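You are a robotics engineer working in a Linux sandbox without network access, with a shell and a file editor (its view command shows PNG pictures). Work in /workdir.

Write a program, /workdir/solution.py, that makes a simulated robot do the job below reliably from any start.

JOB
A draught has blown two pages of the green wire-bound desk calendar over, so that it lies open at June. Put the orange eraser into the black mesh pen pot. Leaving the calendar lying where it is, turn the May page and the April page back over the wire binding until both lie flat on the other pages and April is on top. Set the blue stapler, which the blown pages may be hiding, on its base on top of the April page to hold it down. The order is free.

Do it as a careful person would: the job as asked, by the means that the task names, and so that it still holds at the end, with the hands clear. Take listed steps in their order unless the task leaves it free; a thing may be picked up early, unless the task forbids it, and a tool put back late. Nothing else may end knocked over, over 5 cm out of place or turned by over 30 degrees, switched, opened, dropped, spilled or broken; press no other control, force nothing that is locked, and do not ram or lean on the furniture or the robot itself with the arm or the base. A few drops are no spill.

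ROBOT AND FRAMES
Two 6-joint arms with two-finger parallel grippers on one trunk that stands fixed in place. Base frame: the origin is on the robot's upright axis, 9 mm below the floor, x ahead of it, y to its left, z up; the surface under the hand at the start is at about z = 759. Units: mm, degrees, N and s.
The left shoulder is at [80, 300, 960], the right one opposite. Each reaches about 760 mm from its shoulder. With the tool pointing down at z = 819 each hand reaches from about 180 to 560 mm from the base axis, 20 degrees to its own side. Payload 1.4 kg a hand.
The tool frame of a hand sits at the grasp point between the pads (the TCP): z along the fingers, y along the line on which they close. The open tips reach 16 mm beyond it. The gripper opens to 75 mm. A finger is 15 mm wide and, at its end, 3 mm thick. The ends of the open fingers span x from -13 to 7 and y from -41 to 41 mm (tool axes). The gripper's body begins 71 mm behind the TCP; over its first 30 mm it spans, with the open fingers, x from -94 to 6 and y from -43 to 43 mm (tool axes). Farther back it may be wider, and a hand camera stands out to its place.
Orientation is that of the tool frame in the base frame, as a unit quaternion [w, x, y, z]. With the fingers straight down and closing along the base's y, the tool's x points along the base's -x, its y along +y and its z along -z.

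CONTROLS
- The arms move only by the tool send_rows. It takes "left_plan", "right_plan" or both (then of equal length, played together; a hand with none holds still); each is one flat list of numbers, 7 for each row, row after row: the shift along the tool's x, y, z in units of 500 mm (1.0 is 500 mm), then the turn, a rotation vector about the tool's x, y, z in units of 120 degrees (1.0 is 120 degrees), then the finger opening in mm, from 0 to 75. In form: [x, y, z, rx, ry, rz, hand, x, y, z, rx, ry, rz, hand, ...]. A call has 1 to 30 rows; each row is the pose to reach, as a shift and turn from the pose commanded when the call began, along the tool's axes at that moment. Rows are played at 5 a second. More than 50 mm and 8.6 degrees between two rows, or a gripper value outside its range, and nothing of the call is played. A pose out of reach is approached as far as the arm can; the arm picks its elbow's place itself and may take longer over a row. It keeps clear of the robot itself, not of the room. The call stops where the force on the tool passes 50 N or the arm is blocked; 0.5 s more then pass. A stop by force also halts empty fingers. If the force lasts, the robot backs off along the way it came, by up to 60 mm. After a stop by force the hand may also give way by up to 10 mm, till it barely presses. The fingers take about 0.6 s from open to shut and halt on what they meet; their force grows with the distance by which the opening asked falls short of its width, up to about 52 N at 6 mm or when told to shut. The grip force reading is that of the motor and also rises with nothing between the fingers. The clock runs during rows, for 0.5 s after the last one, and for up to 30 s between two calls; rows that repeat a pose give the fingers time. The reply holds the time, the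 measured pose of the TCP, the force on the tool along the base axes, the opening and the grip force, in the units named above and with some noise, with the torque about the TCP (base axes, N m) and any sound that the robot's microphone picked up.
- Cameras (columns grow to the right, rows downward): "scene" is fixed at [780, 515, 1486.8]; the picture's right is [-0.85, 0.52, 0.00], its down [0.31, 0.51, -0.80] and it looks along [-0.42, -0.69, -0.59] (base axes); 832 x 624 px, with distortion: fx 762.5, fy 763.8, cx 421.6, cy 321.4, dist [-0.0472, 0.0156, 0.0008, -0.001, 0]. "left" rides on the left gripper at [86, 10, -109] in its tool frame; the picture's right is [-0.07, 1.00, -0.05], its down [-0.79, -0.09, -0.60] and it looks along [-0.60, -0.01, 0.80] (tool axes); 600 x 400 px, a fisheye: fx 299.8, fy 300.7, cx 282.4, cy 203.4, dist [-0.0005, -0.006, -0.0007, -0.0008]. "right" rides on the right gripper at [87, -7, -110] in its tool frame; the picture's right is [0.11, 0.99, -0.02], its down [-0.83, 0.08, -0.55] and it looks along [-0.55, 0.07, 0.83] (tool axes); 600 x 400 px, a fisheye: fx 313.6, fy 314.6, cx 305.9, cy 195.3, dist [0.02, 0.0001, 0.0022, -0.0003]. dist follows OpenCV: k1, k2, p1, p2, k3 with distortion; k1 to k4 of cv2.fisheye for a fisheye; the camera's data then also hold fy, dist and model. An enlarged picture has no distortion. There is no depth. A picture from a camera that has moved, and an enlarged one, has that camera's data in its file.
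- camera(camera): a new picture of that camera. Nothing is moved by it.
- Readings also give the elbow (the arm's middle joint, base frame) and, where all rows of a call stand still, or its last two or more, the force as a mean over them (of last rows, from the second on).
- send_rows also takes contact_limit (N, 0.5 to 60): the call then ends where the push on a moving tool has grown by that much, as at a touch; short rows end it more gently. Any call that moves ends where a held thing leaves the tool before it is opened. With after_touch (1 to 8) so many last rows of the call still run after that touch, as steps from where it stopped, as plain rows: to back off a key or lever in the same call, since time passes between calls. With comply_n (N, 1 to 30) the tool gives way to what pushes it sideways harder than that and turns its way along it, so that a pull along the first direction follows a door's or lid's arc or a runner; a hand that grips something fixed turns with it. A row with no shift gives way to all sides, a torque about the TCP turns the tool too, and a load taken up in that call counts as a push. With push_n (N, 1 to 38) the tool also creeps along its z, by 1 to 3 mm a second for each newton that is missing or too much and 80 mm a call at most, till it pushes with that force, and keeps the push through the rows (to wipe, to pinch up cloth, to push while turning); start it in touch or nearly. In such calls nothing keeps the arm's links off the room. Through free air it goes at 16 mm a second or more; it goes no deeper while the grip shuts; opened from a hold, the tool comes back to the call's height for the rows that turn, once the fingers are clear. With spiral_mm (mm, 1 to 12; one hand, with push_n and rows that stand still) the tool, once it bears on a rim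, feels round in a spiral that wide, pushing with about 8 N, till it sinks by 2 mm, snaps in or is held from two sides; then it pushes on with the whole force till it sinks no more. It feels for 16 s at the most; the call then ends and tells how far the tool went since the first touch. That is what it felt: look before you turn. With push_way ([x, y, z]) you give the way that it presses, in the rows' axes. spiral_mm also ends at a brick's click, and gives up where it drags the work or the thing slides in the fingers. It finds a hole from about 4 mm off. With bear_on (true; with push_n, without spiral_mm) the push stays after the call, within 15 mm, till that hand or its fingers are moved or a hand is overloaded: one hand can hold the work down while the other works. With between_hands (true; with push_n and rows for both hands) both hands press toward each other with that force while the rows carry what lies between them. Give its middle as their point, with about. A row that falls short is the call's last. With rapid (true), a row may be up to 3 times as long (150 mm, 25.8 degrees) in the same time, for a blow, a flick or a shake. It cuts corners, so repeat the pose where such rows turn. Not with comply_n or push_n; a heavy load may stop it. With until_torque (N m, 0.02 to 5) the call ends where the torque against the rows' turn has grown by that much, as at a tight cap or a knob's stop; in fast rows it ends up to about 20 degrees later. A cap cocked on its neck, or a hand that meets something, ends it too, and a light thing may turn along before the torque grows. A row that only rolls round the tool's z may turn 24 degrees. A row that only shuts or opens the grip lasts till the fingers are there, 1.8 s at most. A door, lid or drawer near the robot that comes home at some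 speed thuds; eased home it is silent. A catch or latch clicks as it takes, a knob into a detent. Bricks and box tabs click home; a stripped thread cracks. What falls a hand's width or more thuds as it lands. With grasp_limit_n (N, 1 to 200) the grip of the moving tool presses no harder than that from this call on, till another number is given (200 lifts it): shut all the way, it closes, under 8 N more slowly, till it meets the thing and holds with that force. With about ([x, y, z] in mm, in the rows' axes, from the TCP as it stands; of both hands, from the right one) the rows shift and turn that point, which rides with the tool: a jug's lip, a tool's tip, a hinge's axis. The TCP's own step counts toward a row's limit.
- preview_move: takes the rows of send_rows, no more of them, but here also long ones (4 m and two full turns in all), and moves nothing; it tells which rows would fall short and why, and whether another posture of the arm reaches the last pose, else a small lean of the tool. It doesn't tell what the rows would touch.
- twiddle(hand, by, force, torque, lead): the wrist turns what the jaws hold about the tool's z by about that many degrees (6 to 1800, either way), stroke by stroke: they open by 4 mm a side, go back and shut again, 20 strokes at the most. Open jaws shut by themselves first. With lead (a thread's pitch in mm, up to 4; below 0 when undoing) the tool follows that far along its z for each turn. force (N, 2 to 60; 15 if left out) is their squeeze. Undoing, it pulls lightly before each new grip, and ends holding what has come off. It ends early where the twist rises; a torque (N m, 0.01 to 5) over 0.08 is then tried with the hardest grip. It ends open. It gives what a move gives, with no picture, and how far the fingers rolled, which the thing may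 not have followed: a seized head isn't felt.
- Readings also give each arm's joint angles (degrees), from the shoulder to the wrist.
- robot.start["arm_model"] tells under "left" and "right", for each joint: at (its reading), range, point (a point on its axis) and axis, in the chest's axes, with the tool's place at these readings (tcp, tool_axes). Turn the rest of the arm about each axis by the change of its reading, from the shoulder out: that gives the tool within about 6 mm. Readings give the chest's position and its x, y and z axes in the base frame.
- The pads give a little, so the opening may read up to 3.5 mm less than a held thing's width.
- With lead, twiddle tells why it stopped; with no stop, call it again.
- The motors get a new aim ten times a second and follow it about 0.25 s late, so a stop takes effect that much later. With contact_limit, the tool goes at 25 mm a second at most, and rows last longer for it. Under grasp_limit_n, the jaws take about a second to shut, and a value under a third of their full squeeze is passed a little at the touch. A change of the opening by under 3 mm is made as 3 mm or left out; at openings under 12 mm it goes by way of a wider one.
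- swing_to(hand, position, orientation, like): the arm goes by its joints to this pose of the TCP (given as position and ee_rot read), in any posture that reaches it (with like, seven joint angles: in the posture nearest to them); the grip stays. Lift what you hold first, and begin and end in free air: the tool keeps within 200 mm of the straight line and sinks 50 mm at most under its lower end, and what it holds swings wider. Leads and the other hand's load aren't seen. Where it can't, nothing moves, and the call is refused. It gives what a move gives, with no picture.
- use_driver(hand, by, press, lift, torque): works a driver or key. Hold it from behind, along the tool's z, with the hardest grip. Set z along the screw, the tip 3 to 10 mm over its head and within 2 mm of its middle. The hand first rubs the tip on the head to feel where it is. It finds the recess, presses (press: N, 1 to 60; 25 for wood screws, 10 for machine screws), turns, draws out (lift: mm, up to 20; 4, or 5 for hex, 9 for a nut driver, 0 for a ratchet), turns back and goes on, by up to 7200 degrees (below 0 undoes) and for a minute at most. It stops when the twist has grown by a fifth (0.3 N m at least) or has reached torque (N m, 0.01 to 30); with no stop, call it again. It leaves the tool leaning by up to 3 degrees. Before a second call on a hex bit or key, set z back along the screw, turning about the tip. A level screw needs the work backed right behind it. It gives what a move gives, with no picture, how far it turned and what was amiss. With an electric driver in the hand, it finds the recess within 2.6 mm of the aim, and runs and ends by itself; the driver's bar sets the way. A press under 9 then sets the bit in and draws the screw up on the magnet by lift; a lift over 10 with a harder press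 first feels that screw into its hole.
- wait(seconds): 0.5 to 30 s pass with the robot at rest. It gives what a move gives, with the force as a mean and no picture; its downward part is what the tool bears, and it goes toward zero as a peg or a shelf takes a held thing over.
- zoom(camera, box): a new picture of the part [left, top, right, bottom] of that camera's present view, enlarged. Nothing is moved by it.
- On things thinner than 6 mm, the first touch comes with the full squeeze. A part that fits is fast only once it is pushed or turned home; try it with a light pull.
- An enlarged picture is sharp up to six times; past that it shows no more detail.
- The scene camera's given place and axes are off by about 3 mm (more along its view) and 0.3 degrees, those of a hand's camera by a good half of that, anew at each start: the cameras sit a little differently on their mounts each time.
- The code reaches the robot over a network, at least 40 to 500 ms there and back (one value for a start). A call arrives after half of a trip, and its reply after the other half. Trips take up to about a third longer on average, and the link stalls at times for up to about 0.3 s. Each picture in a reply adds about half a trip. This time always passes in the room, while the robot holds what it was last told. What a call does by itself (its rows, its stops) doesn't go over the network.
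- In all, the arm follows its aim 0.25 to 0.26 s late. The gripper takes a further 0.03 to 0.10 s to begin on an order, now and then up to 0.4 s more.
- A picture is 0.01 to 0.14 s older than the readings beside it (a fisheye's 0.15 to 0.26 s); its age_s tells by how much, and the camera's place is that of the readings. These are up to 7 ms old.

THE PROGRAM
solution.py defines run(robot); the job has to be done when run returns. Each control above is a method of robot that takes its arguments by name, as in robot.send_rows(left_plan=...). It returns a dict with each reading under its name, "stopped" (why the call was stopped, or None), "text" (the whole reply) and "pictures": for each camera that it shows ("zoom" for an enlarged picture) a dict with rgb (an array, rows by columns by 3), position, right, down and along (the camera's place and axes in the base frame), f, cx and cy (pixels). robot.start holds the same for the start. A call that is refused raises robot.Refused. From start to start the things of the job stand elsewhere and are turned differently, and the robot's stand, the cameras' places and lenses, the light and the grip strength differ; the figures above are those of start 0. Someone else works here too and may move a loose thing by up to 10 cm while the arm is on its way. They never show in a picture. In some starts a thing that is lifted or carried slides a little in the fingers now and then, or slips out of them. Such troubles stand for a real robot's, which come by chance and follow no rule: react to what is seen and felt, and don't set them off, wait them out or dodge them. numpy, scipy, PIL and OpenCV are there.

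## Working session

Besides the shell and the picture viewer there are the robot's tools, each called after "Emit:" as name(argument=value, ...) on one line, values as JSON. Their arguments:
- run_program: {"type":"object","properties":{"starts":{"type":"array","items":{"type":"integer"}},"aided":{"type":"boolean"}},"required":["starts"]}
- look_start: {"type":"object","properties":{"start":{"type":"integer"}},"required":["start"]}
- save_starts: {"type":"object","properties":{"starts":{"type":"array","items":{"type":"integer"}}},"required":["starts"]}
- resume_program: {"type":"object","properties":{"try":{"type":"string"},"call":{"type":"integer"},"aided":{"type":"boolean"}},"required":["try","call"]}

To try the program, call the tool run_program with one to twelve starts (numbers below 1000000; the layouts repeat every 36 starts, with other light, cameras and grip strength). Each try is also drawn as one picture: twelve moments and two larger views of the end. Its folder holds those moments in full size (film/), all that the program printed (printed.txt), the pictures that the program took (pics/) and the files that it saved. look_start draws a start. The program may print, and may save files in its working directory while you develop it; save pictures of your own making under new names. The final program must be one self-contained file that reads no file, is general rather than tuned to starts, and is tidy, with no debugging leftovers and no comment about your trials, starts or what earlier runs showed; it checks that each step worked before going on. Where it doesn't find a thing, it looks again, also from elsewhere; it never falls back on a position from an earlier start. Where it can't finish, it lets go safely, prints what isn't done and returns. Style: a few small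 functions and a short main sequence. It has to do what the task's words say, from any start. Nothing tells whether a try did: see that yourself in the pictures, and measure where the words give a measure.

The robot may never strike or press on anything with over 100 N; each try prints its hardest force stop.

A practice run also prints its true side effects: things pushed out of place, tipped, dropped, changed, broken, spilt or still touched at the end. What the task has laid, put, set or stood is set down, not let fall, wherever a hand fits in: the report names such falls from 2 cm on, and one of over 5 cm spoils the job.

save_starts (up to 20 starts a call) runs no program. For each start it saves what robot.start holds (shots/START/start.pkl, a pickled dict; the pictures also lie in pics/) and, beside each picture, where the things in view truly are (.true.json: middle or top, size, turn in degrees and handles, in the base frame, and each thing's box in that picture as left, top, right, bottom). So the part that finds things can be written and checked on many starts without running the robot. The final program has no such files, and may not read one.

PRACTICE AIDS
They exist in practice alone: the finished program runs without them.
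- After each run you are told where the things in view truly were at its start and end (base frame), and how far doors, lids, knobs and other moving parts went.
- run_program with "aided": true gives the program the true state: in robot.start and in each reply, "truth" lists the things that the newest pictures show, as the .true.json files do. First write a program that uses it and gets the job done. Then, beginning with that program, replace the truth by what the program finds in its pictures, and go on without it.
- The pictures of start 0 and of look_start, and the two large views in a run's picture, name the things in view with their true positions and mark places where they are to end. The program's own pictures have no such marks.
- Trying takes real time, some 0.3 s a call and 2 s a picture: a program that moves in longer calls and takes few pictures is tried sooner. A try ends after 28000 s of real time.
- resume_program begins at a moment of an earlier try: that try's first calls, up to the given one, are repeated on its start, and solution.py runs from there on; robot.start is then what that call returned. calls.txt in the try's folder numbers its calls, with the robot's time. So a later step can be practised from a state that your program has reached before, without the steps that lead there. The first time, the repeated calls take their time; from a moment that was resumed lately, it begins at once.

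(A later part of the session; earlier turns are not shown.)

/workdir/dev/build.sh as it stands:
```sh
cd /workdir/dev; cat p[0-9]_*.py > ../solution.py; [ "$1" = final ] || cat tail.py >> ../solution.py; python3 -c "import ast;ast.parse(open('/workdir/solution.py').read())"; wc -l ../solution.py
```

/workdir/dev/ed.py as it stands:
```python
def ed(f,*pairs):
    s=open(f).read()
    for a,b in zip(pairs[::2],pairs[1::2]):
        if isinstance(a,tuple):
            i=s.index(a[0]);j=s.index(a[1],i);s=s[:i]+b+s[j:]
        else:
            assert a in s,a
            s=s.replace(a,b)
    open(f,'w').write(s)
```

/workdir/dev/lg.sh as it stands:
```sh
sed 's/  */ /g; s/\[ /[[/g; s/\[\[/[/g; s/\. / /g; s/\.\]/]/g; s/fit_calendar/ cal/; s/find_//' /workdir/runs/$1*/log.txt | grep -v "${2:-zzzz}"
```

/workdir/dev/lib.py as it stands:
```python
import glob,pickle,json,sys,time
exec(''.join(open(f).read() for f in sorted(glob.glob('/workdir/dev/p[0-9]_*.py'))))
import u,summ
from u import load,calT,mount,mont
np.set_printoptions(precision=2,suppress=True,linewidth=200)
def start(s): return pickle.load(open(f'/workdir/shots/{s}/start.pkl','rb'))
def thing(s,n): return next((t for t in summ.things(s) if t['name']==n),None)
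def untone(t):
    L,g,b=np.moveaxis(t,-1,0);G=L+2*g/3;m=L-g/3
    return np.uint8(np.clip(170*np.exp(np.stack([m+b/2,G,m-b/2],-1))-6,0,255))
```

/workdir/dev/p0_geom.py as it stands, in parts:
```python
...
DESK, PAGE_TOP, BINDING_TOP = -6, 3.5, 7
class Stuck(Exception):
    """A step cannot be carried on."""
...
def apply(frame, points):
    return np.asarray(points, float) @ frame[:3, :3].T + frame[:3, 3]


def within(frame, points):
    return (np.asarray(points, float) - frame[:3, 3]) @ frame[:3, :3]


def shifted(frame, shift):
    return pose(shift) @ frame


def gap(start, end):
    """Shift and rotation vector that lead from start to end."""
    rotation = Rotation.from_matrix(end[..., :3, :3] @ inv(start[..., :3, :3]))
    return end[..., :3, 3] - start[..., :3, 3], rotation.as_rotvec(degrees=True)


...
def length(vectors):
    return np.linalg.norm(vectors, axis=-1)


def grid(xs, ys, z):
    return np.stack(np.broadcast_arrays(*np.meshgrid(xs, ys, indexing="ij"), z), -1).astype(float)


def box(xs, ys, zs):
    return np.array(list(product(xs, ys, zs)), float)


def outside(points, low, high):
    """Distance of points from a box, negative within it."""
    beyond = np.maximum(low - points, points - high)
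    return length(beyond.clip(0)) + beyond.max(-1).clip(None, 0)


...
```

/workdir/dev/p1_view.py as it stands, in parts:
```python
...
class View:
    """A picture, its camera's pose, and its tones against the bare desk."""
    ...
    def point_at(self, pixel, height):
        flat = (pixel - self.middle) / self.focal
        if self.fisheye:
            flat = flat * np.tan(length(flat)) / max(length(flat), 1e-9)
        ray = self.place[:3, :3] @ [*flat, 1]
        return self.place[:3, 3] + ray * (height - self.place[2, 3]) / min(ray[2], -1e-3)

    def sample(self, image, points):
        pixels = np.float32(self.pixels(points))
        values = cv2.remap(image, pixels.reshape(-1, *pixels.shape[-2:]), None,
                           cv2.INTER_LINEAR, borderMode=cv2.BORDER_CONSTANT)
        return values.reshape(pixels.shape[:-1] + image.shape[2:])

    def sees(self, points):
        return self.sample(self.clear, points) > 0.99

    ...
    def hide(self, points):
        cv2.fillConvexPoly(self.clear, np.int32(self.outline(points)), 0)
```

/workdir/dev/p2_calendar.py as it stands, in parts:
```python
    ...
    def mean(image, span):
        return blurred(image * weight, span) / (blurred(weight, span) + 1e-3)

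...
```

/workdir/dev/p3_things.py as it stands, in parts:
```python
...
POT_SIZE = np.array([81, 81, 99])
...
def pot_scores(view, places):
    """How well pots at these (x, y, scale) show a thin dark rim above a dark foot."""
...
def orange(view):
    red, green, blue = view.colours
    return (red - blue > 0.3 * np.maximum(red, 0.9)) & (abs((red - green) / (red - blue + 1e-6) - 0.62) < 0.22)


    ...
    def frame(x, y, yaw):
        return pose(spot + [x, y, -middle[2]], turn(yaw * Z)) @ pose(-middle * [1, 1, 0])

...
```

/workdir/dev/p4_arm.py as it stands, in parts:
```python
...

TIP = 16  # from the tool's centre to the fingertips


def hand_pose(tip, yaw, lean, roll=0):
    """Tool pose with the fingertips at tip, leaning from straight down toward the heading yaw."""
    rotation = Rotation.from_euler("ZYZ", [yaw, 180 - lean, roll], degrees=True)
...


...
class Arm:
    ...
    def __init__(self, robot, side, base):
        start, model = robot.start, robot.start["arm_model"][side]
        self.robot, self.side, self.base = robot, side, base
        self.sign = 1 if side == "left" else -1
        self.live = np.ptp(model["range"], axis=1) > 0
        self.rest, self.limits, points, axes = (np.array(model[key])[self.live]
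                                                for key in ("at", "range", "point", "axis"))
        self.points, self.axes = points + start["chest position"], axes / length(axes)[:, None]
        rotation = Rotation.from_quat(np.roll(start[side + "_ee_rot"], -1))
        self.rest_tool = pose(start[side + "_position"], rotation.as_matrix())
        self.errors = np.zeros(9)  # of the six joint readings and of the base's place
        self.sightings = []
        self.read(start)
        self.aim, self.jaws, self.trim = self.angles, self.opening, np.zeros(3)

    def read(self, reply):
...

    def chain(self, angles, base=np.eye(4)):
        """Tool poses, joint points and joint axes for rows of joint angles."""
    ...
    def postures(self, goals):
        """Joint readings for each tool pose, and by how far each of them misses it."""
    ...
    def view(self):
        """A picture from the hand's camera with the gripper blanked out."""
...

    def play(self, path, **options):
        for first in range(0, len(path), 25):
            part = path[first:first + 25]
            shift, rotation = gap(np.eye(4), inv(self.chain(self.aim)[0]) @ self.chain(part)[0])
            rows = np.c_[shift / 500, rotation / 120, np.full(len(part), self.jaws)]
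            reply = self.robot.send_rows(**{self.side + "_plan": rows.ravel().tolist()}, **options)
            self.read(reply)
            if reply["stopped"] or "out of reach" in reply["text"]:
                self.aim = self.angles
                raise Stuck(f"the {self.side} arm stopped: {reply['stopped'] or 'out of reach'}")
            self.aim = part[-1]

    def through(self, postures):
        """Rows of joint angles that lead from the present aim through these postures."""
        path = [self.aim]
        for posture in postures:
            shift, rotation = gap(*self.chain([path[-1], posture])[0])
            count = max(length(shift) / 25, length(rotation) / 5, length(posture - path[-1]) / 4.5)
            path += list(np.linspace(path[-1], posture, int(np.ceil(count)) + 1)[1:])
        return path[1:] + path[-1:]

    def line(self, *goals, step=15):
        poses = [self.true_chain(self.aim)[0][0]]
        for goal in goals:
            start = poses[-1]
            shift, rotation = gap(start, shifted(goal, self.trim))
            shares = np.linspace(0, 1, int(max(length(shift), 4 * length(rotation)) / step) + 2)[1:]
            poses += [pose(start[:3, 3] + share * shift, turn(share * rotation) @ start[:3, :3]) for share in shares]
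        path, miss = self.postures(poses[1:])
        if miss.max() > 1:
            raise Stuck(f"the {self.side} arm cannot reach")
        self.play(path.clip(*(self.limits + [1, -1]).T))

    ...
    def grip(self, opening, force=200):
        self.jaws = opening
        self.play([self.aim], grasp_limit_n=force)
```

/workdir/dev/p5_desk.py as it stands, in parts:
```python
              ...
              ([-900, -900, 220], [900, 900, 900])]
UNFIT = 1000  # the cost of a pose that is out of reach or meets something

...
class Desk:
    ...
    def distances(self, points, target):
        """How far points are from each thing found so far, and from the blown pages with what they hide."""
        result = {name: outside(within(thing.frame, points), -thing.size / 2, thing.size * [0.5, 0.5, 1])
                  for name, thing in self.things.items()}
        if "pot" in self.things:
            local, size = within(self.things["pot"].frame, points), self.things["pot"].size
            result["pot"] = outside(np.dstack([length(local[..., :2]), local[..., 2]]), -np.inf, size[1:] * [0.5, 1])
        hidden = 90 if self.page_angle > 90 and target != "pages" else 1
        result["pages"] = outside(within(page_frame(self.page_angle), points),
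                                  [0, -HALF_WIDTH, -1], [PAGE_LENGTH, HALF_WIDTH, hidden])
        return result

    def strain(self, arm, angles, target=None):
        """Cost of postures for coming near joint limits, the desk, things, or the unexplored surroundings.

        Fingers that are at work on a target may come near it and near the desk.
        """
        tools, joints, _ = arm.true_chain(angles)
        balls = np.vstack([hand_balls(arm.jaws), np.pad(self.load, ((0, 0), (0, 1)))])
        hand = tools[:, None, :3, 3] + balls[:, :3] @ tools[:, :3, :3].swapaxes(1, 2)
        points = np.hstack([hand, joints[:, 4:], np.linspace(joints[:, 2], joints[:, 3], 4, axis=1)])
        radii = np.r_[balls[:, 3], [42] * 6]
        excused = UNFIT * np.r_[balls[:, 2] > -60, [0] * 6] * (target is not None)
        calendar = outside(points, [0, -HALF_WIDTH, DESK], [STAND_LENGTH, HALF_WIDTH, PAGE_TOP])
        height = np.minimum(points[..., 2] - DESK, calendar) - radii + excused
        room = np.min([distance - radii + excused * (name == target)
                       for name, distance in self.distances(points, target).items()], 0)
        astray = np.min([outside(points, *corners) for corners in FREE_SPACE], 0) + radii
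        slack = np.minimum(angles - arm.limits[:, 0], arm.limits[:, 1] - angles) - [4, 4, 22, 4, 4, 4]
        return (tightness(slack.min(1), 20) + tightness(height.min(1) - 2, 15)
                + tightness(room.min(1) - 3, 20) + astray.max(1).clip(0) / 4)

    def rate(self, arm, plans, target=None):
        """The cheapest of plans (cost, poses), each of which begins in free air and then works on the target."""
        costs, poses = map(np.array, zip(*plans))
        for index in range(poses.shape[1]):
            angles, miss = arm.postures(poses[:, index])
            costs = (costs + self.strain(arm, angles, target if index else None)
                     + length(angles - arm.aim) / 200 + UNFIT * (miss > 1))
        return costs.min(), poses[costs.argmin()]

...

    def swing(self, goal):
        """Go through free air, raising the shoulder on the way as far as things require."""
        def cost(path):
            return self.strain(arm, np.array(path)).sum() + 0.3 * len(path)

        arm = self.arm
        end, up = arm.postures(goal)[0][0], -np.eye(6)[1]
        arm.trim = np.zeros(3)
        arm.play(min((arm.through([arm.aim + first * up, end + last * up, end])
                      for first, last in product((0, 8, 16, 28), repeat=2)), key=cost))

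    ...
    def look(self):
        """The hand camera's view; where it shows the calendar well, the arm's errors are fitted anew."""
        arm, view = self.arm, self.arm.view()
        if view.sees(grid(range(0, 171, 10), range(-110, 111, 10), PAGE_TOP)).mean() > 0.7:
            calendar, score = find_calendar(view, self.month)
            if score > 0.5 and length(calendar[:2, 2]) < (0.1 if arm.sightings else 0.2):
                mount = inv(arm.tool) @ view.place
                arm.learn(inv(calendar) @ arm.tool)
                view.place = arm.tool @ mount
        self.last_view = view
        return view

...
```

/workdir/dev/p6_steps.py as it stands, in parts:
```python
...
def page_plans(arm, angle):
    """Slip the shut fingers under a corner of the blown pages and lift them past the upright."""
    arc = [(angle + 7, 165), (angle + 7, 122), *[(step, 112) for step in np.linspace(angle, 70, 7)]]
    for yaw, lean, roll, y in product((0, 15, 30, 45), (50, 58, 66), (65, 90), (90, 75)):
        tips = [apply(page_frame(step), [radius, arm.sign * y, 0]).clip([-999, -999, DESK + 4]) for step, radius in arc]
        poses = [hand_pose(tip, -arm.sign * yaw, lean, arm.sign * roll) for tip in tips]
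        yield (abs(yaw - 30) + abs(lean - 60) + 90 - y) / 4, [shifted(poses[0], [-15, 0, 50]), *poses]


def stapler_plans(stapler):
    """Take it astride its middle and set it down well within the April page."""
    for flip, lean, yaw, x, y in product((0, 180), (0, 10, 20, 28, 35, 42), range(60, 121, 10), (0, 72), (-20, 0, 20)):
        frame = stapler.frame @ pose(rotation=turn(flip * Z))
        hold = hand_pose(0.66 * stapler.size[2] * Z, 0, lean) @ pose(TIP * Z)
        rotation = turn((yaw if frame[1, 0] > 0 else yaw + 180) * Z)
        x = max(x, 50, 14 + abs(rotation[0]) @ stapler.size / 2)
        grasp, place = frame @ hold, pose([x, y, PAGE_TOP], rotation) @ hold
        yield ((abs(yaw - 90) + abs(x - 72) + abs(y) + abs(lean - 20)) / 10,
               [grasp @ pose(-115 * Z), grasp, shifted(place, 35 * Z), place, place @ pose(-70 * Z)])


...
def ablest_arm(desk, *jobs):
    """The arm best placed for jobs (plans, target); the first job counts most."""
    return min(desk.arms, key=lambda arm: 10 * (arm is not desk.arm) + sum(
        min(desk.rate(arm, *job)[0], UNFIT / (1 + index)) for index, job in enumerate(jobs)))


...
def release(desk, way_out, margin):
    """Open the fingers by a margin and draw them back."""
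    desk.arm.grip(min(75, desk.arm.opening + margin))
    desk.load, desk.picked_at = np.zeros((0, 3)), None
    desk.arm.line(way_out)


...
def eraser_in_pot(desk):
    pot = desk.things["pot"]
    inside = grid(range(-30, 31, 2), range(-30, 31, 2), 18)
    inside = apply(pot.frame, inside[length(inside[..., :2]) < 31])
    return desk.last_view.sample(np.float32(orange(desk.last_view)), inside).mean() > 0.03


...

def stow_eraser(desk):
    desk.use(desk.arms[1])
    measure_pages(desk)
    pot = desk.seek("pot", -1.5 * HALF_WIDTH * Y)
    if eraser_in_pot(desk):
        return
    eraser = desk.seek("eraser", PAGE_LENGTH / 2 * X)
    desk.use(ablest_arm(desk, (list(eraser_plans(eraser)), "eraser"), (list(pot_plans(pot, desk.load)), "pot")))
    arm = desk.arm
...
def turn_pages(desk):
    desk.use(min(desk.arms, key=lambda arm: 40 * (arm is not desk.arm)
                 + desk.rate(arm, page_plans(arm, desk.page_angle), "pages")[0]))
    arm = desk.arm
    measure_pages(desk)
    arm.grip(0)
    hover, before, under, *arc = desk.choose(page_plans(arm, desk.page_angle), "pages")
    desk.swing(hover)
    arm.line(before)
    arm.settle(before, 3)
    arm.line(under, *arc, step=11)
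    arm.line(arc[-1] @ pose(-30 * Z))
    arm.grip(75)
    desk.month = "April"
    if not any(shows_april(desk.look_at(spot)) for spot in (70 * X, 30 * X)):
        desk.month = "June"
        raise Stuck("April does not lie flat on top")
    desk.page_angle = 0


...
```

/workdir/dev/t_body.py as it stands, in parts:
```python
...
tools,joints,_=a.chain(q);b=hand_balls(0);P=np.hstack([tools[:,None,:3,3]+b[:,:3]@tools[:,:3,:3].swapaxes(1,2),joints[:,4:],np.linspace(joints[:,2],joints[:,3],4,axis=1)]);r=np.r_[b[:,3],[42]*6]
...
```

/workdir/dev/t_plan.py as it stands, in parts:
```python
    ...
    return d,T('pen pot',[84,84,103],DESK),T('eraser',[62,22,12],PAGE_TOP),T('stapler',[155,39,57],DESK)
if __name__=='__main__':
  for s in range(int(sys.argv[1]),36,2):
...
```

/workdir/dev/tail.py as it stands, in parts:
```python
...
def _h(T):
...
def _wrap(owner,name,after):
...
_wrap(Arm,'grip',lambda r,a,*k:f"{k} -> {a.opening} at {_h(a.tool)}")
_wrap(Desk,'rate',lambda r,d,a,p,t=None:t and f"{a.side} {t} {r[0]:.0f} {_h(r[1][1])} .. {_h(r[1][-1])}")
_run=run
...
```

```bash
cd /workdir/dev; export OMP_NUM_THREADS=1 OPENBLAS_NUM_THREADS=1; cp -r /workdir/dev /workdir/dev_bak1 2>/dev/null; python3 - <<'E'
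from ed import ed
ed('p4_arm.py',
'self.aim, self.jaws, self.trim = self.angles, self.opening, np.zeros(3)','self.aim, self.jaws, self.trim = self.angles, WIDE_OPEN, np.zeros(3)',
'TIP = 16  # from the tool\'s centre to the fingertips\n','TIP = 16  # from the tool\'s centre to the fingertips\nWIDE_OPEN = 75\n',
('    def play(self','    def through'),'''    def rows(self, path):
        shift, rotation = gap(np.eye(4), inv(self.chain(self.aim)[0]) @ self.chain(path)[0])
        rows = np.c_[shift / 500, rotation / 120, np.full(len(path), self.jaws)]
        return {self.side + "_plan": rows.ravel().tolist()}

    def allows(self, poses):
        """Whether the robot's own check finds these poses in reach and clear of its body."""
        path = self.postures(poses)[0]
        path = np.vstack([np.linspace(self.aim, path[0], 4) + 10 * SHOULDER_UP, path])
        return "fall short" not in self.robot.preview_move(**self.rows(path))["text"]

    def play(self, path, **options):
        for first in range(0, len(path), 25):
            part = path[first:first + 25]
            reply = self.robot.send_rows(**self.rows(part), **options)
            self.read(reply)
            if reply["stopped"] or "out of reach" in reply["text"]:
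                self.aim = self.angles
                raise Stuck(f"the {self.side} arm stopped: {reply['stopped'] or 'out of reach'}")
            self.aim = part[-1]

''',
'WIDE_OPEN = 75\n','WIDE_OPEN = 75\nSHOULDER_UP = -np.eye(6)[1]\n',
'if miss.max() > 1:','if miss.max() > 10:',
'self.jaws = opening\n','self.jaws = min(opening, WIDE_OPEN)\n')
ed('p5_desk.py',
'UNFIT = 1000','BASE_PLATE = [-200, -420, 0], [190, 420, 890]  # in the robot\'s own frame\nUNFIT = 1000',
'''        slack = np.minimum''','''        plate = radii - outside(within(self.base, points), *BASE_PLATE)
        slack = np.minimum''',
'+ astray.max(1).clip(0) / 4)','+ astray.max(1).clip(0) / 4 + plate.max(1).clip(0) / 2)',
('    def rate(','    def swing'),'''    def rank(self, arm, plans, target=None):
        """The fit ones of plans (cost, poses), cheapest first. Each begins in free air, then works on the target."""
        costs, poses = map(np.array, zip(*plans))
        for index in reversed(range(poses.shape[1])):
            angles, miss = arm.postures(poses[:, index])
            costs = (costs + self.strain(arm, angles, target if index else None)
                     + length(angles - arm.aim) / 200 + UNFIT * (miss > 1))
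            costs, poses = costs[costs < UNFIT], poses[costs < UNFIT]
            if not len(costs):
                break
        return sorted(zip(costs, poses), key=lambda plan: plan[0])

    def cost(self, arm, plans, target):
        return min((cost for cost, _ in self.rank(arm, plans, target)), default=UNFIT)

    def choose(self, plans, target=None):
        for _, poses in self.rank(self.arm, plans, target)[:60]:
            if self.arm.allows(poses):
                return poses
        raise Stuck(f"the {self.arm.side} arm has no room or no reach")

''',
'end, up = arm.postures(goal)[0][0], -np.eye(6)[1]','end = arm.postures(goal)[0][0]',
'first * up, end + last * up','first * SHOULDER_UP, end + last * SHOULDER_UP')
ed('p6_steps.py',
'min(desk.rate(arm, *job)[0], UNFIT','min(desk.cost(arm, *job), UNFIT',
'desk.rate(arm, page_plans(arm, desk.page_angle), "pages")[0]','desk.cost(arm, page_plans(arm, desk.page_angle), "pages")',
'desk.arm.grip(min(75, desk.arm.opening + margin))','desk.arm.grip(desk.arm.opening + margin)',
'grip(75)','grip(WIDE_OPEN)',
'product((0, 15, 30, 45), (50, 58, 66), (65, 90), (90, 75))','product((0, 15, 30, 45, 60), (42, 50, 58, 66), (65, 90), (90, 75))',
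'product((0, 180), (0, 10, 20, 28, 35, 42), range(60','product((0, 180), (0, 10, 20, 28, 35, 42, 48), range(60',
'hold = hand_pose(0.66 * stapler.size[2] * Z, 0, lean)','hold = hand_pose([-15 * (lean > 40), 0, 0.66 * stapler.size[2]], 0, lean)',
'shifted(place, 35 * Z), place,','shifted(place, [12, 0, 40]), place,',
('    inside = grid(range(-30','def stow_eraser'),'''    inside = box(range(-30, 31, 2), range(-30, 31, 2), (12, 25, 40))
    inside = apply(pot.frame, inside[length(inside[:, :2]) < 31])
    return desk.last_view.sample(np.float32(orange(desk.last_view)), inside).mean() > 0.02


def pot_stands_at(view, pot):
    places = box(range(-10, 11, 2), range(-10, 11, 2), [-0.04, -0.02, 0, 0.02, 0.04])
    return pot_scores(view, places + [*pot.frame[:2, 3], pot.size[0] / POT_SIZE[0]]).max() > 0.35


''')
ed('tail.py',"_wrap(Desk,'rate',lambda r,d,a,p,t=None:t and f\"{a.side} {t} {r[0]:.0f} {_h(r[1][1])} .. {_h(r[1][-1])}\")",
"_wrap(Desk,'rank',lambda r,d,a,p,t=None:t and f\"{a.side} {t} n{len(r)} \"+(f\"{r[0][0]:.0f} {_h(r[0][1][1])} .. {_h(r[0][1][-1])}\" if r else ''))\n_wrap(Arm,'allows',lambda r,a,p:not r and f'NO {_h(p[0])}')")
ed('t_plan.py',"if __name__","Desk.rate=lambda d,*a:(d.rank(*a) or [(1000,None)])[0]\nif __name__")
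E
(python3 t_plan.py 0 > a0.txt & python3 t_plan.py 1 > a1.txt; wait); sort -n a0.txt a1.txt | sed 's/yaw/y/g; s/lean/l/g'
```

```text
0 er 6 y30 l40 L X | pot 22 y0 l10 | pg 16 y58 l42 L 40 | st 4 y80 l35 L 32 y-60 l42
1 er 5 y0 l20 L X | pot 23 y0 l10 | pg 21 y58 l42 L 40 | st 5 y70 l35 L 46 y-60 l48
2 er 6 y30 l45 L 7 y30 l45 | pot 29 y0 l30 | pg 6 y79 l58 L 46 | st X L 42 y-60 l42
3 er 6 y30 l40 L 6 y0 l20 | pot 19 y0 l0 | pg 23 y73 l42 L 70 | st 3 y90 l28 L 5 y-90 l20
4 er 6 y30 l40 L 30 y30 l48 | pot 29 y0 l30 | pg 6 y79 l58 L 43 | st X L 32 y-60 l42
5 er 6 y30 l40 L X | pot 23 y0 l10 | pg 13 y88 l42 L 43 | st 6 y60 l35 L 28 y-60 l35
6 er 6 y30 l40 L 6 y30 l40 | pot 27 y0 l20 | pg 6 y79 l58 L 54 | st X L 21 y-60 l35
7 er 5 y0 l20 L 13 y-30 l30 | pot 22 y0 l10 | pg 21 y90 l42 L 53 | st 5 y80 l35 L 18 y-60 l28
8 er 7 y30 l40 L 14 y30 l48 | pot 25 y0 l15 | pg 9 y84 l50 L 46 | st 17 y60 l48 L 39 y-60 l48
9 er 6 y30 l40 L X | pot 25 y0 l15 | pg 13 y88 l42 L 42 | st 16 y60 l42 L X
10 er 7 y0 l20 L 6 y0 l20 | pot 18 y0 l0 | pg 39 y88 l42 L 1000 | st 3 y90 l28 L 4 y-90 l10
11 er 5 y30 l40 L X | pot 26 y0 l15 | pg 15 y73 l42 L 40 | st 11 y60 l42 L 35 y-60 l35
12 er 6 y0 l20 L 6 y0 l20 | pot 19 y0 l0 | pg 33 y90 l42 L 70 | st 2 y90 l20 L 5 y-90 l10
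13 er 6 y30 l40 L 6 y0 l20 | pot 24 y0 l10 | pg 7 y79 l58 L 69 | st 14 y60 l42 L 10 y-80 l20
14 er 6 y0 l20 L 7 y30 l40 | pot 19 y0 l5 | pg 23 y73 l42 L 52 | st 3 y90 l28 L 10 y-90 l20
15 er 6 y0 l20 L 6 y0 l20 | pot 20 y0 l5 | pg 30 y73 l42 L 111 | st 4 y90 l35 L 3 y-90 l10
16 er 6 y30 l40 L 6 y0 l20 | pot 24 y0 l10 | pg 13 y73 l42 L 78 | st 10 y60 l42 L 5 y-90 l10
17 er 6 y30 l40 L 6 y0 l20 | pot 22 y0 l5 | pg 14 y88 l42 L 1000 | st 7 y60 l35 L 5 y-90 l10
18 er 6 y30 l40 L 6 y0 l20 | pot 26 y0 l15 | pg 8 y84 l50 L 1000 | st X L 9 y-70 l20
19 er 6 y30 l40 L 6 y30 l40 | pot 23 y0 l10 | pg 10 y88 l42 L 53 | st 10 y60 l42 L 3 y-90 l20
20 er 6 y0 l20 L 6 y0 l20 | pot 18 y0 l0 | pg 34 y73 l42 L 83 | st 4 y90 l28 L 6 y-90 l10
21 er 5 y0 l20 L X | pot 19 y0 l0 | pg 37 y90 l42 L 56 | st 2 y90 l20 L 8 y-80 l20
22 er 6 y30 l40 L 17 y-30 l30 | pot 23 y0 l10 | pg 13 y73 l42 L 44 | st 10 y60 l42 L 23 y-60 l35
23 er 6 y30 l40 L X | pot 27 y0 l20 | pg 16 y73 l42 L 41 | st 15 y60 l48 L X
24 er 6 y0 l20 L 6 y0 l20 | pot 20 y0 l5 | pg 21 y88 l42 L 1000 | st 3 y90 l35 L 6 y-90 l10
25 er 6 y0 l20 L 10 y-30 l30 | pot 21 y0 l5 | pg 31 y73 l42 L 63 | st 5 y80 l35 L 6 y-90 l20
26 er 5 y0 l20 L X | pot 21 y0 l5 | pg 25 y58 l42 L 40 | st 4 y90 l35 L 48 y-60 l48
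27 er 6 y30 l40 L 6 y0 l20 | pot 21 y0 l5 | pg 24 y73 l42 L 72 | st 5 y80 l35 L 3 y-90 l10
28 er 6 y30 l40 L X | pot 24 y0 l15 | pg 10 y88 l42 L 42 | st 10 y60 l42 L 38 y-60 l48
29 er 5 y30 l40 L X | pot 25 y0 l15 | pg 13 y73 l42 L 40 | st 10 y60 l42 L 58 y-60 l48
30 er 6 y30 l40 L 7 y30 l45 | pot 24 y0 l15 | pg 11 y88 l42 L 48 | st 11 y60 l42 L 12 y-60 l28
31 er 6 y0 l20 L 6 y0 l20 | pot 22 y0 l10 | pg 15 y73 l42 L 59 | st 5 y70 l35 L 3 y-90 l20
32 er 6 y30 l40 L 13 y-30 l30 | pot 26 y0 l20 | pg 9 y88 l42 L 45 | st X L 33 y-60 l35
33 er 6 y0 l20 L 15 y-30 l20 | pot 21 y0 l5 | pg 22 y90 l42 L 53 | st 4 y90 l35 L 9 y-90 l20
34 er 6 y30 l40 L 15 y-30 l30 | pot 28 y0 l25 | pg 8 y84 l50 L 43 | st X L 30 y-60 l35
35 er 5 y0 l20 L X | pot 21 y0 l5 | pg 16 y90 l50 L 42 | st 4 y90 l35 L 24 y-60 l35
```

```bash
cd /workdir/dev; export OMP_NUM_THREADS=1 OPENBLAS_NUM_THREADS=1; python3 - <<'E'
from lib import *
v=View(start(15)['pictures']['scene'],np.eye(4));print(v.place[:3,3])
for z in (860,880,890,900):
    print(z,[v.point_at(np.array(p),z).round() for p in ((243,188),(628,210),(438,158),(160,227),(680,255))])
for z in (800,820,840): print(z,[v.point_at(np.array(p),z).round() for p in ((160,252),(680,286))])
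E
cat > t_body3.py <<'E'
exec(open('t_body.py').read().split('left=bad')[0])
short=np.array([float((re.findall(r'by ([\d.]+) mm',t) or [0])[-1]) for k,t in D])
zs=np.array([16,-10,-40,-70,-100,-130,-160,-185])
A=np.hstack([tools[:,None,:3,3]+zs[:,None]*tools[:,None,:3,2],np.linspace(joints[:,2],joints[:,3],4,axis=1)])
def dist(x): return (outside(A,[-300,-450,0],[x[0],450,x[1]])-np.r_[x[2:10],[x[10]]*4]).min(1)
def c(x):
    h=1/(1+np.exp(dist(x).clip(-99,99)/2));return (1-h[bad]).sum()+h[~bad].sum()
x=differential_evolution(c,[(100,200),(850,950)]+[(0,120)]*9,seed=1,maxiter=100).x;h=dist(x)<0
print(x,(h&bad).sum(),(h&~bad).sum(),(~h&bad).sum())
for i in np.where(h!=bad)[0]:print(bad[i],dist(x)[i].round(),q[i].round(),short[i])
E
python3 t_body3.py
```

```text
[ 904.5   63.2 1502.9]
860 [array([  59., -303.,  860.]), array([ 60., 301., 860.]), array([-53.,  -0., 860.]), array([ 165., -400.,  860.]), array([157., 363., 860.])]
880 [array([  85., -292.,  880.]), array([ 86., 294., 880.]), array([-24.,   2., 880.]), array([ 188., -385.,  880.]), array([181., 353., 880.])]
890 [array([  99., -286.,  890.]), array([ 99., 290., 890.]), array([ -9.,   3., 890.]), array([ 200., -378.,  890.]), array([192., 349., 890.])]
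900 [array([ 112., -281.,  900.]), array([112., 286., 900.]), array([  6.,   4., 900.]), array([ 211., -371.,  900.]), array([204., 344., 900.])]
800 [array([ 156., -421.,  800.]), array([158., 379., 800.])]
820 [array([ 177., -407.,  820.]), array([179., 370., 820.])]
840 [array([ 198., -393.,  840.]), array([201., 361., 840.])]
0.20857142857142857
[123.01 865.6   11.24  17.26  48.08  86.6   60.95  36.96  14.49  26.44  43.13] 60 6 13
True 11.0 [ 58. -17. 165. -27. 107.  10.] 8.0
True 49.0 [100. -45. 147.  73. 135.  17.] 28.0
True 23.0 [ 72.   3. 156. -25. 124. -63.] 4.0
False -15.0 [ 76.  28. 100.  50. 127.  86.] 0.0
True 36.0 [ 51. -29. 139.  57.  92.  10.] 13.0
False -13.0 [ 81.  -5. 142.  27. 132.   2.] 0.0
False -5.0 [ 73.  19. 129.  23. 139.  13.] 0.0
True 15.0 [ 99.  14. 116.  37. 139. -16.] 17.0
True 48.0 [ 69.  40.  90.  43.  92. -74.] 12.0
True 50.0 [ 23. -74. 149.  60.  84.  -6.] 39.0
False -3.0 [ 78.  15. 134. -19. 105. -53.] 0.0
True 46.0 [ 70.  48.  83.  39. 135.  76.] 46.0
False -20.0 [ 74.  28. 107.  21. 115.  43.] 0.0
True 29.0 [100. -25. 142.  54. 124.   8.] 19.0
True 5.0 [  69.    2.  139.   17.   86. -100.] 15.0
False -8.0 [ 77.  10. 117.  35.  95.  14.] 0.0
True 5.0 [ 44. -15. 154.  40.  90. -97.] 20.0
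True 28.0 [  35.  -13.  155.   32.   84. -111.] 8.0
True 57.0 [  51.   11.  141.    4.   70. -102.] 11.0
```

```bash
cd /workdir/dev; export OMP_NUM_THREADS=1 OPENBLAS_NUM_THREADS=1; python3 - <<'E'
from ed import ed
ed('p5_desk.py',
'BASE_PLATE = [-200, -420, 0], [190, 420, 890]','BASE_PLATE = [-200, -400, 0], [182, 400, 878]',
'''        plate = radii - outside(within(self.base, points), *BASE_PLATE)
''','',
' + plate.max(1).clip(0) / 2)',')',
'''        hidden = 90 if''','''        result["robot"] = outside(within(self.base, points), *BASE_PLATE)
        hidden = 90 if''',
'"""How far points are from each thing found so far, and from the blown pages with what they hide."""','"""How far points are from the things found so far, the robot, and the blown pages with what they hide."""',
'''        if view.sees(grid(range(0, 171, 10), range(-110, 111, 10), PAGE_TOP)).mean() > 0.7:
''','''        shown = view.sees(grid(range(0, 171, 10), range(-114, 115, 12), PAGE_TOP))
        if shown.mean() > 0.7 and shown.mean(0)[[0, -1]].min() > 0.4:
''')
E
sh build.sh; (python3 t_plan.py 0 > a0.txt & python3 t_plan.py 1 > a1.txt; wait); sort -n a0.txt a1.txt | sed 's/yaw/y/g; s/lean/l/g' | cut -d'|' -f3 | tr '\n' ';'
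```

```text
1002 ../solution.py
 pg 16 y58 l42 L 40 ; pg 21 y58 l42 L 40 ; pg 6 y79 l58 L 46 ; pg X L 1000 ; pg 6 y79 l58 L 43 ; pg 13 y88 l42 L 43 ; pg 6 y79 l58 L 54 ; pg 23 y90 l42 L 69 ; pg 9 y84 l50 L 46 ; pg 13 y88 l42 L 42 ; pg X L 1000 ; pg 15 y73 l42 L 40 ; pg X L 1000 ; pg 8 y84 l50 L 69 ; pg X L 57 ; pg X L 1000 ; pg 14 y73 l42 L 1000 ; pg 18 y88 l42 L 1000 ; pg 8 y84 l50 L 1000 ; pg 10 y88 l42 L 56 ; pg X L 1000 ; pg X L 1000 ; pg 13 y73 l42 L 44 ; pg 16 y73 l42 L 41 ; pg X L 1000 ; pg 34 y73 l42 L 1000 ; pg 26 y90 l42 L 41 ; pg 41 y88 l42 L 1000 ; pg 10 y88 l42 L 42 ; pg 13 y73 l42 L 40 ; pg 11 y88 l42 L 51 ; pg 17 y73 l42 L 1000 ; pg 9 y88 l42 L 45 ; pg 29 y73 l42 L 1000 ; pg 8 y84 l50 L 43 ; pg 17 y90 l42 L 43 ;
```

Emit:
run_program(starts=[123,167,192])

```text
start 123: the program ran to its end; ended at 126 s after 75 calls; force stops 0; side effects: none; picture: runs/017_start123/film.png
truly, at the start (base frame, mm): eraser middle [447.0, 17.0, 770.0], turned 4.0 degrees; pen pot middle [419.0, -135.0, 803.0], turned -86.0 degrees; april page middle [333.0, 79.0, 794.0], turned to 150.0 degrees (shut 0.0, open 335.0); may page middle [333.0, 79.0, 794.0], turned to 150.0 degrees (shut 0.0, open 335.0); stapler middle [291.0, 84.0, 770.0], turned -83.0 degrees; desk calendar middle [474.0, 90.0, 759.0], turned 94.0 degrees; hole punch lever middle [553.0, -417.0, 809.0], turned to -0.0 degrees (shut 0.0, open 16.0); sparkling water bottle middle [574.0, -193.0, 861.0], turned -156.0 degrees; lid middle [574.0, -193.0, 964.0], turned -156.0 degrees; hole punch middle [562.0, -416.0, 772.0], turned -86.0 degrees; june page middle [460.0, 89.0, 763.0], turned to 0.2 degrees (shut 0.0, open 335.0); july page middle [460.0, 89.0, 763.0],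 turned to 0.2 degrees (shut 0.0, open 335.0); august page middle [460.0, 89.0, 763.0], turned to 0.1 degrees (shut 0.0, open 335.0); september page middle [460.0, 89.0, 762.0], turned to 0.1 degrees (shut 0.0, open 335.0); october page middle [460.0, 89.0, 762.0], turned to 0.1 degrees (shut 0.0, open 335.0); november page middle [460.0, 89.0, 762.0], turned to 0.0 degrees (shut 0.0, open 335.0)
truly, at the end (base frame, mm): eraser middle [407.0, -116.0, 789.0], turned 21.0 degrees; pen pot middle [421.0, -135.0, 803.0], turned -86.0 degrees; april page middle [333.0, 82.0, 794.0], turned to 150.3 degrees (shut 0.0, open 335.0); may page middle [333.0, 82.0, 794.0], turned to 150.3 degrees (shut 0.0, open 335.0); stapler middle [291.0, 84.0, 770.0], turned -83.0 degrees; desk calendar middle [475.0, 92.0, 759.0], turned 94.0 degrees; stapler arm middle [291.0, 83.0, 795.0], turned to -0.0 degrees (shut 0.0, open 9.0); lid middle [574.0, -193.0, 964.0], turned -156.0 degrees; sparkling water bottle middle [574.0, -193.0, 861.0], turned -156.0 degrees; june page middle [461.0, 91.0, 763.0], turned to 0.3 degrees (shut 0.0, open 335.0); july page middle [461.0, 91.0, 763.0], turned to 0.2 degrees (shut 0.0, open 335.0); august page middle [461.0, 91.0, 763.0], turned to 0.2 degrees (shut 0.0, open 335.0); september page middle [461.0, 91.0, 762.0], turned to 0.1 degrees (shut 0.0, open 335.0); october page middle [461.0, 91.0, 762.0], turned to 0.1 degrees (shut 0.0, open 335.0); hole punch lever middle [553.0, -417.0, 809.0], turned to -0.0 degrees (shut 0.0, open 16.0); calendar stand middle [477.0, 93.0, 757.0], turned to -0.0 degrees (shut 0.0, open 24.0)
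truly, parts that move: april page turns from 0 (shut) to 335 (open) degrees: 150 at the start, 150 to 150.4 on the way, 150.3 at the end; may page turns from 0 (shut) to 335 (open) degrees: 150 at the start, 150 to 150.3 on the way, 150.3 at the end; hole punch lever turns from 0 (shut) to 16 (open) degrees: -0 at the start, -0 to -0 on the way, -0 at the end; june page turns from 0 (shut) to 335 (open) degrees: 0.2 at the start, 0.1 to 0.3 on the way, 0.3 at the end; july page turns from 0 (shut) to 335 (open) degrees: 0.2 at the start, 0.1 to 0.2 on the way, 0.2 at the end; august page turns from 0 (shut) to 335 (open) degrees: 0.1 at the start, 0.1 to 0.2 on the way, 0.2 at the end; september page turns from 0 (shut) to 335 (open) degrees: 0.1 at the start, 0.1 to 0.1 on the way, 0.1 at the end; october page turns from 0 (shut) to 335 (open) degrees: 0.1 at the start, 0 to 0.1 on the way, 0.1 at the end
stuck: the right arm has no room or no reach
stuck: the right arm has no room or no reach
stuck: the right arm has no room or no reach
stuck: the right arm has no room or no reach
Not done: pages turned back to April; stapler set on the April page (the right arm has no room or no reach).

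start 167: the program ran to its end; ended at 134 s after 75 calls; force stops 0; side effects: none; picture: runs/017_start167/film.png
truly, at the start (base frame, mm): eraser middle [623.0, -142.0, 763.0], turned -4.0 degrees; pen pot middle [573.0, -289.0, 796.0], turned -94.0 degrees; april page middle [517.0, -64.0, 786.0], turned to 152.3 degrees (shut 0.0, open 335.0); may page middle [518.0, -64.0, 786.0], turned to 152.2 degrees (shut 0.0, open 335.0); stapler middle [466.0, -64.0, 765.0], turned -82.0 degrees; desk calendar middle [660.0, -74.0, 752.0], turned 86.0 degrees; stapler arm middle [466.0, -65.0, 791.0], turned to -0.0 degrees (shut 0.0, open 9.0)
truly, at the end (base frame, mm): eraser middle [614.0, -87.0, 764.0], turned -2.0 degrees; pen pot middle [573.0, -289.0, 796.0], turned -94.0 degrees; april page middle [517.0, -64.0, 786.0], turned to 152.3 degrees (shut 0.0, open 335.0); may page middle [518.0, -64.0, 786.0], turned to 152.3 degrees (shut 0.0, open 335.0); stapler middle [466.0, -64.0, 765.0], turned -82.0 degrees; desk calendar middle [660.0, -74.0, 752.0], turned 86.0 degrees; stapler arm middle [466.0, -65.0, 791.0], turned to -0.0 degrees (shut 0.0, open 9.0)
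truly, parts that move: april page turns from 0 (shut) to 335 (open) degrees: 152.3 at the start, 152.3 to 152.3 on the way, 152.3 at the end; may page turns from 0 (shut) to 335 (open) degrees: 152.2 at the start, 152.2 to 152.3 on the way, 152.3 at the end; stapler arm turns from 0 (shut) to 9 (open) degrees: -0 at the start, -0 to -0 on the way, -0 at the end; june page turns from 0 (shut) to 335 (open) degrees: 0.2 at the start, 0.2 to 0.2 on the way, 0.2 at the end; july page turns from 0 (shut) to 335 (open) degrees: 0.2 at the start, 0.2 to 0.2 on the way, 0.2 at the end; august page turns from 0 (shut) to 335 (open) degrees: 0.1 at the start, 0.1 to 0.2 on the way, 0.2 at the end; october page turns from 0 (shut) to 335 (open) degrees: 0.1 at the start, 0.1 to 0.1 on the way, 0.1 at the end; calendar stand turns from 0 (shut) to 24 (open) degrees: -0 at the start, -0 to -0 on the way, -0 at the end
stuck: the fingers missed the eraser
stuck: the right arm has no room or no reach
stuck: the right arm has no room or no reach
stuck: the right arm has no room or no reach
Not done: eraser into the pen pot; pages turned back to April; stapler set on the April page (the right arm has no room or no reach).

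start 192: the program ran to its end; ended at 153 s after 107 calls; force stops 0; side effects: none; picture: runs/017_start192/film.png
truly, at the start (base frame, mm): eraser middle [446.0, -47.0, 773.0], turned -1.0 degrees; pen pot middle [403.0, -196.0, 809.0], turned -91.0 degrees; april page middle [340.0, 25.0, 800.0], turned to 146.9 degrees (shut 0.0, open 335.0); may page middle [341.0, 25.0, 800.0], turned to 146.8 degrees (shut 0.0, open 335.0); stapler middle [300.0, 34.0, 774.0], turned -93.0 degrees; desk calendar middle [480.0, 22.0, 762.0], turned 89.0 degrees; hole punch lever middle [559.0, -434.0, 815.0], turned to -0.0 degrees (shut 0.0, open 16.0); hole punch middle [565.0, -442.0, 776.0], turned -144.0 degrees; stapler arm middle [300.0, 33.0, 800.0], turned to -0.0 degrees (shut 0.0, open 9.0); june page middle [467.0, 22.0, 766.0], turned to 0.2 degrees (shut 0.0, open 335.0); july page middle [467.0, 22.0, 766.0], turned to 0.2 degrees (shut 0.0, open 335.0); august page middle [467.0, 22.0, 766.0], turned to 0.1 degrees (shut 0.0, open 335.0); september page middle [467.0, 22.0, 765.0], turned to 0.1 degrees (shut 0.0, open 335.0); october page middle [467.0, 22.0, 765.0], turned to 0.1 degrees (shut 0.0, open 335.0); november page middle [467.0, 22.0, 765.0], turned to 0.0 degrees (shut 0.0, open 335.0); december page middle [467.0, 22.0, 764.0], turned to -0.0 degrees (shut 0.0, open 335.0)
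truly, at the end (base frame, mm): eraser middle [402.0, -200.0, 767.0], turned 3.0 degrees; pen pot middle [401.0, -196.0, 809.0], turned -91.0 degrees; april page middle [340.0, 26.0, 800.0], turned to 146.9 degrees (shut 0.0, open 335.0); may page middle [341.0, 26.0, 800.0], turned to 146.9 degrees (shut 0.0, open 335.0); stapler middle [300.0, 34.0, 774.0], turned -93.0 degrees; desk calendar middle [481.0, 22.0, 762.0], turned 89.0 degrees; stapler arm middle [300.0, 33.0, 800.0], turned to -0.0 degrees (shut 0.0, open 9.0); hole punch lever middle [559.0, -434.0, 815.0], turned to -0.0 degrees (shut 0.0, open 16.0); june page middle [467.0, 23.0, 766.0], turned to 0.3 degrees (shut 0.0, open 335.0); july page middle [467.0, 23.0, 766.0], turned to 0.2 degrees (shut 0.0, open 335.0); august page middle [467.0, 23.0, 766.0], turned to 0.2 degrees (shut 0.0, open 335.0); september page middle [467.0, 23.0, 765.0], turned to 0.1 degrees (shut 0.0, open 335.0); october page middle [467.0, 23.0, 765.0], turned to 0.1 degrees (shut 0.0, open 335.0); november page middle [467.0, 23.0, 765.0], turned to 0.0 degrees (shut 0.0, open 335.0); december page middle [467.0, 23.0, 764.0], turned to -0.0 degrees (shut 0.0, open 335.0); hole punch middle [565.0, -442.0, 776.0], turned -144.0 degrees
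truly, parts that move: april page turns from 0 (shut) to 335 (open) degrees: 146.9 at the start, 146.9 to 147 on the way, 146.9 at the end; may page turns from 0 (shut) to 335 (open) degrees: 146.8 at the start, 146.8 to 146.9 on the way, 146.9 at the end; hole punch lever turns from 0 (shut) to 16 (open) degrees: -0 at the start, -0 to -0 on the way, -0 at the end; stapler arm turns from 0 (shut) to 9 (open) degrees: -0 at the start, -0 to -0 on the way, -0 at the end; june page turns from 0 (shut) to 335 (open) degrees: 0.2 at the start, 0.2 to 0.3 on the way, 0.3 at the end; july page turns from 0 (shut) to 335 (open) degrees: 0.2 at the start, 0.1 to 0.2 on the way, 0.2 at the end; august page turns from 0 (shut) to 335 (open) degrees: 0.1 at the start, 0.1 to 0.2 on the way, 0.2 at the end; september page turns from 0 (shut) to 335 (open) degrees: 0.1 at the start, 0.1 to 0.1 on the way, 0.1 at the end
stuck: the fingers missed the eraser
stuck: the right arm has no room or no reach
stuck: the right arm has no room or no reach
stuck: the right arm has no room or no reach
stuck: the right arm has no room or no reach
Not done: pages turned back to April; stapler set on the April page (the right arm has no room or no reach).
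```

```bash
cd /workdir/dev; export OMP_NUM_THREADS=1 OPENBLAS_NUM_THREADS=1; sh lg.sh 017_start167 "cal \|calendar" | head -48 | cut -c1-160; echo; sh lg.sh 017_start192 "cal \|calendar" | head -48 | cut -c1-160
```

```text
view #6 right [8 -19 134] yaw15 lean31 q[22 49 54 47 96 10]
view #10 right [-94 -98 181] yaw15 lean15 q[18 34 66 67 92 8]
raised_page_angle 151.5
pot scene [12 -222 -6] y0 [75 75 92] 0.45
view #15 right [-40 -225 183] yaw-0 lean20 q[1 35 65 62 92 7]
pot hand [10 -217 -6] y0 [78 78 95] 0.82
eraser_in_pot False
eraser scene [52 -71 4] y2 [62 22 12] 0.93
view #20 right [-11 -88 148] yaw15 lean25 q[16 45 57 56 92 6]
eraser hand [52 -69 4] y-2 [61 22 12] 0.87
rank left eraser n0 
rank left pot n0 
rank right eraser n5 7 [32 -75 55] yaw28 lean30 . [44 -68 7] yaw28 lean30
rank right pot n70 3 [18 -217 102] yaw0 lean40 . [18 -217 69] yaw0 lean40
grip (56,) -> 55.9 at [-9 -91 150] yaw15 lean25
rank right eraser n5 7 [32 -75 55] yaw28 lean30 . [44 -68 7] yaw28 lean30
view #25 right [26 -78 94] yaw28 lean31 q[15 50 63 39 85 -7]
eraser hand [52 -69 4] y-0 [61 21 12] 0.91
rank right eraser n6 5 [29 -77 53] yaw30 lean40 . [44 -69 8] yaw30 lean40
settle [44 -69 8] yaw30 lean40 err [-0.9 -1 0.6] trim [1.3 1.9 -2.2]
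grip (0, 25) -> 0.0 at [47 -68 12] yaw30 lean41
!! STUCK in stow_eraser the fingers missed the eraser
let_go ====== done
view #36 right [-93 -110 179] yaw30 lean15 q[16 34 66 68 87 -8]
raised_page_angle 152.25
view #40 right [-40 -172 149] yaw15 lean15 q[7 43 58 66 88 -3]
pot hand [9 -218 -6] y0 [78 78 96] 0.84
eraser_in_pot False
view #44 right [6 -38 136] yaw29 lean31 q[19 48 56 48 87 -4]
eraser hand [40 -14 4] y1 [60 21 12] 0.93
rank left eraser n0 
rank left pot n0 
rank right eraser n0 
rank right pot n70 3 [17 -218 102] yaw0 lean40 . [17 -218 70] yaw0 lean40
grip (56,) -> 55.9 at [5 -40 136] yaw29 lean30
rank right eraser n0 
!! STUCK in stow_eraser the right arm has no room or no reach
let_go ====== done
view #50 right [-96 -97 180] yaw16 lean15 q[18 35 65 68 91 8]
raised_page_angle 151.5
view #54 right [-41 -172 146] yaw15 lean15 q[7 43 59 65 89 -2]
pot hand [10 -218 -6] y0 [78 78 95] 0.75
eraser_in_pot False
view #58 right [0 -40 131] yaw30 lean29 q[19 48 57 48 87 -4]
eraser hand [40 -14 4] y0 [60 21 12] 0.91
rank left eraser n0 
rank left pot n0 
rank right eraser n0 

view #5 right [54 -26 150] yaw45 lean16 q[37 48 48 68 89 -6]
view #9 right [-76 -109 185] yaw45 lean9 q[41 14 92 64 89 0]
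raised_page_angle 146.25
pot scene None
view #15 right [-1 -162 152] yaw-74 lean0 q[19 19 92 68 89 98]
pot hand [15 -220 -6] y0 [83 83 102] 0.79
eraser_in_pot False
eraser scene [50 -71 4] y-0 [66 23 13] 0.89
view #20 right [28 -85 161] yaw30 lean10 q[33 36 64 69 90 8]
eraser hand [52 -69 4] y-0 [65 23 13] 0.93
rank left eraser n13 7 [53 -69 56] yaw-0 lean20 . [62 -69 6] yaw-0 lean20
rank left pot n15 2 [24 -222 109] yaw-15 lean45 . [24 -222 76] yaw-15 lean45
rank right eraser n25 5 [53 -69 56] yaw-0 lean20 . [62 -69 6] yaw-0 lean20
rank right pot n106 -2 [23 -220 108] yaw0 lean40 . [23 -220 76] yaw0 lean40
grip (56,) -> 56.0 at [27 -86 163] yaw29 lean10
rank right eraser n25 5 [53 -69 56] yaw-0 lean20 . [62 -69 6] yaw-0 lean20
view #25 right [46 -70 85] yaw-0 lean19 q[35 36 82 46 101 38]
eraser hand [51 -70 4] y0 [68 24 13] 0.92
rank right eraser n25 5 [52 -70 56] yaw0 lean20 . [61 -70 6] yaw0 lean20
settle [61 -70 6] yaw0 lean20 err [0.4 -0.1 0.3] trim [-2.3 -1.9 -6.2]
grip (0, 25) -> 0.7 at [61 -70 5] yaw-0 lean21
!! STUCK in stow_eraser the fingers missed the eraser
let_go ====== done
view #37 right [-81 -103 184] yaw30 lean10 q[41 13 92 64 91 15]
raised_page_angle 146.0
view #41 right [-2 -163 151] yaw-59 lean0 q[19 22 89 68 89 83]
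pot hand [12 -224 -6] y0 [83 83 101] 0.49
view #45 right [-14 -221 191] yaw0 lean10 q[17 13 91 66 92 21]
pot hand [9 -220 -6] y0 [84 84 102] 0.76
eraser_in_pot False
view #49 right [34 -20 148] yaw30 lean15 q[40 42 57 65 92 14]
eraser hand [105 -62 4] y28 [65 23 13] 0.91
view #53 right [73 -81 148] yaw30 lean14 q[31 42 57 65 90 5]
eraser hand [107 -63 4] y29 [69 24 13] 0.92
rank left eraser n11 4 [84 -75 53] yaw29 lean40 . [100 -67 8] yaw29 lean40
rank left pot n16 1 [18 -222 109] yaw-15 lean45 . [18 -222 76] yaw-15 lean45
rank right eraser n18 3 [84 -75 53] yaw29 lean40 . [100 -67 8] yaw29 lean40
rank right pot n104 -2 [1 -220 105] yaw0 lean5 . [1 -220 76] yaw0 lean5
grip (56,) -> 56.3 at [71 -80 148] yaw30 lean14
rank right eraser n18 3 [84 -75 53] yaw29 lean40 . [100 -67 8] yaw29 lean40
view #58 right [73 -81 78] yaw29 lean39 q[31 24 110 5 92 6]
eraser hand [108 -60 4] y25 [62 22 12] 0.82
rank right eraser n20 3 [87 -70 55] yaw25 lean30 . [99 -64 7] yaw25 lean30
settle [99 -64 7] yaw25 lean30 err [-0.2 0.7 0.8] trim [1.7 0.4 -1.5]
grip (0, 25) -> 22.3 at [99 -64 8] yaw25 lean30
rank right pot n103 24 [-3 -220 127] yaw0 lean0 . [-3 -220 84] yaw0 lean0
view #69 right [-5 -220 160] yaw1 lean1 q[16 25 83 72 90 19]
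pot hand [10 -220 -6] y0 [85 85 104] 0.60
```

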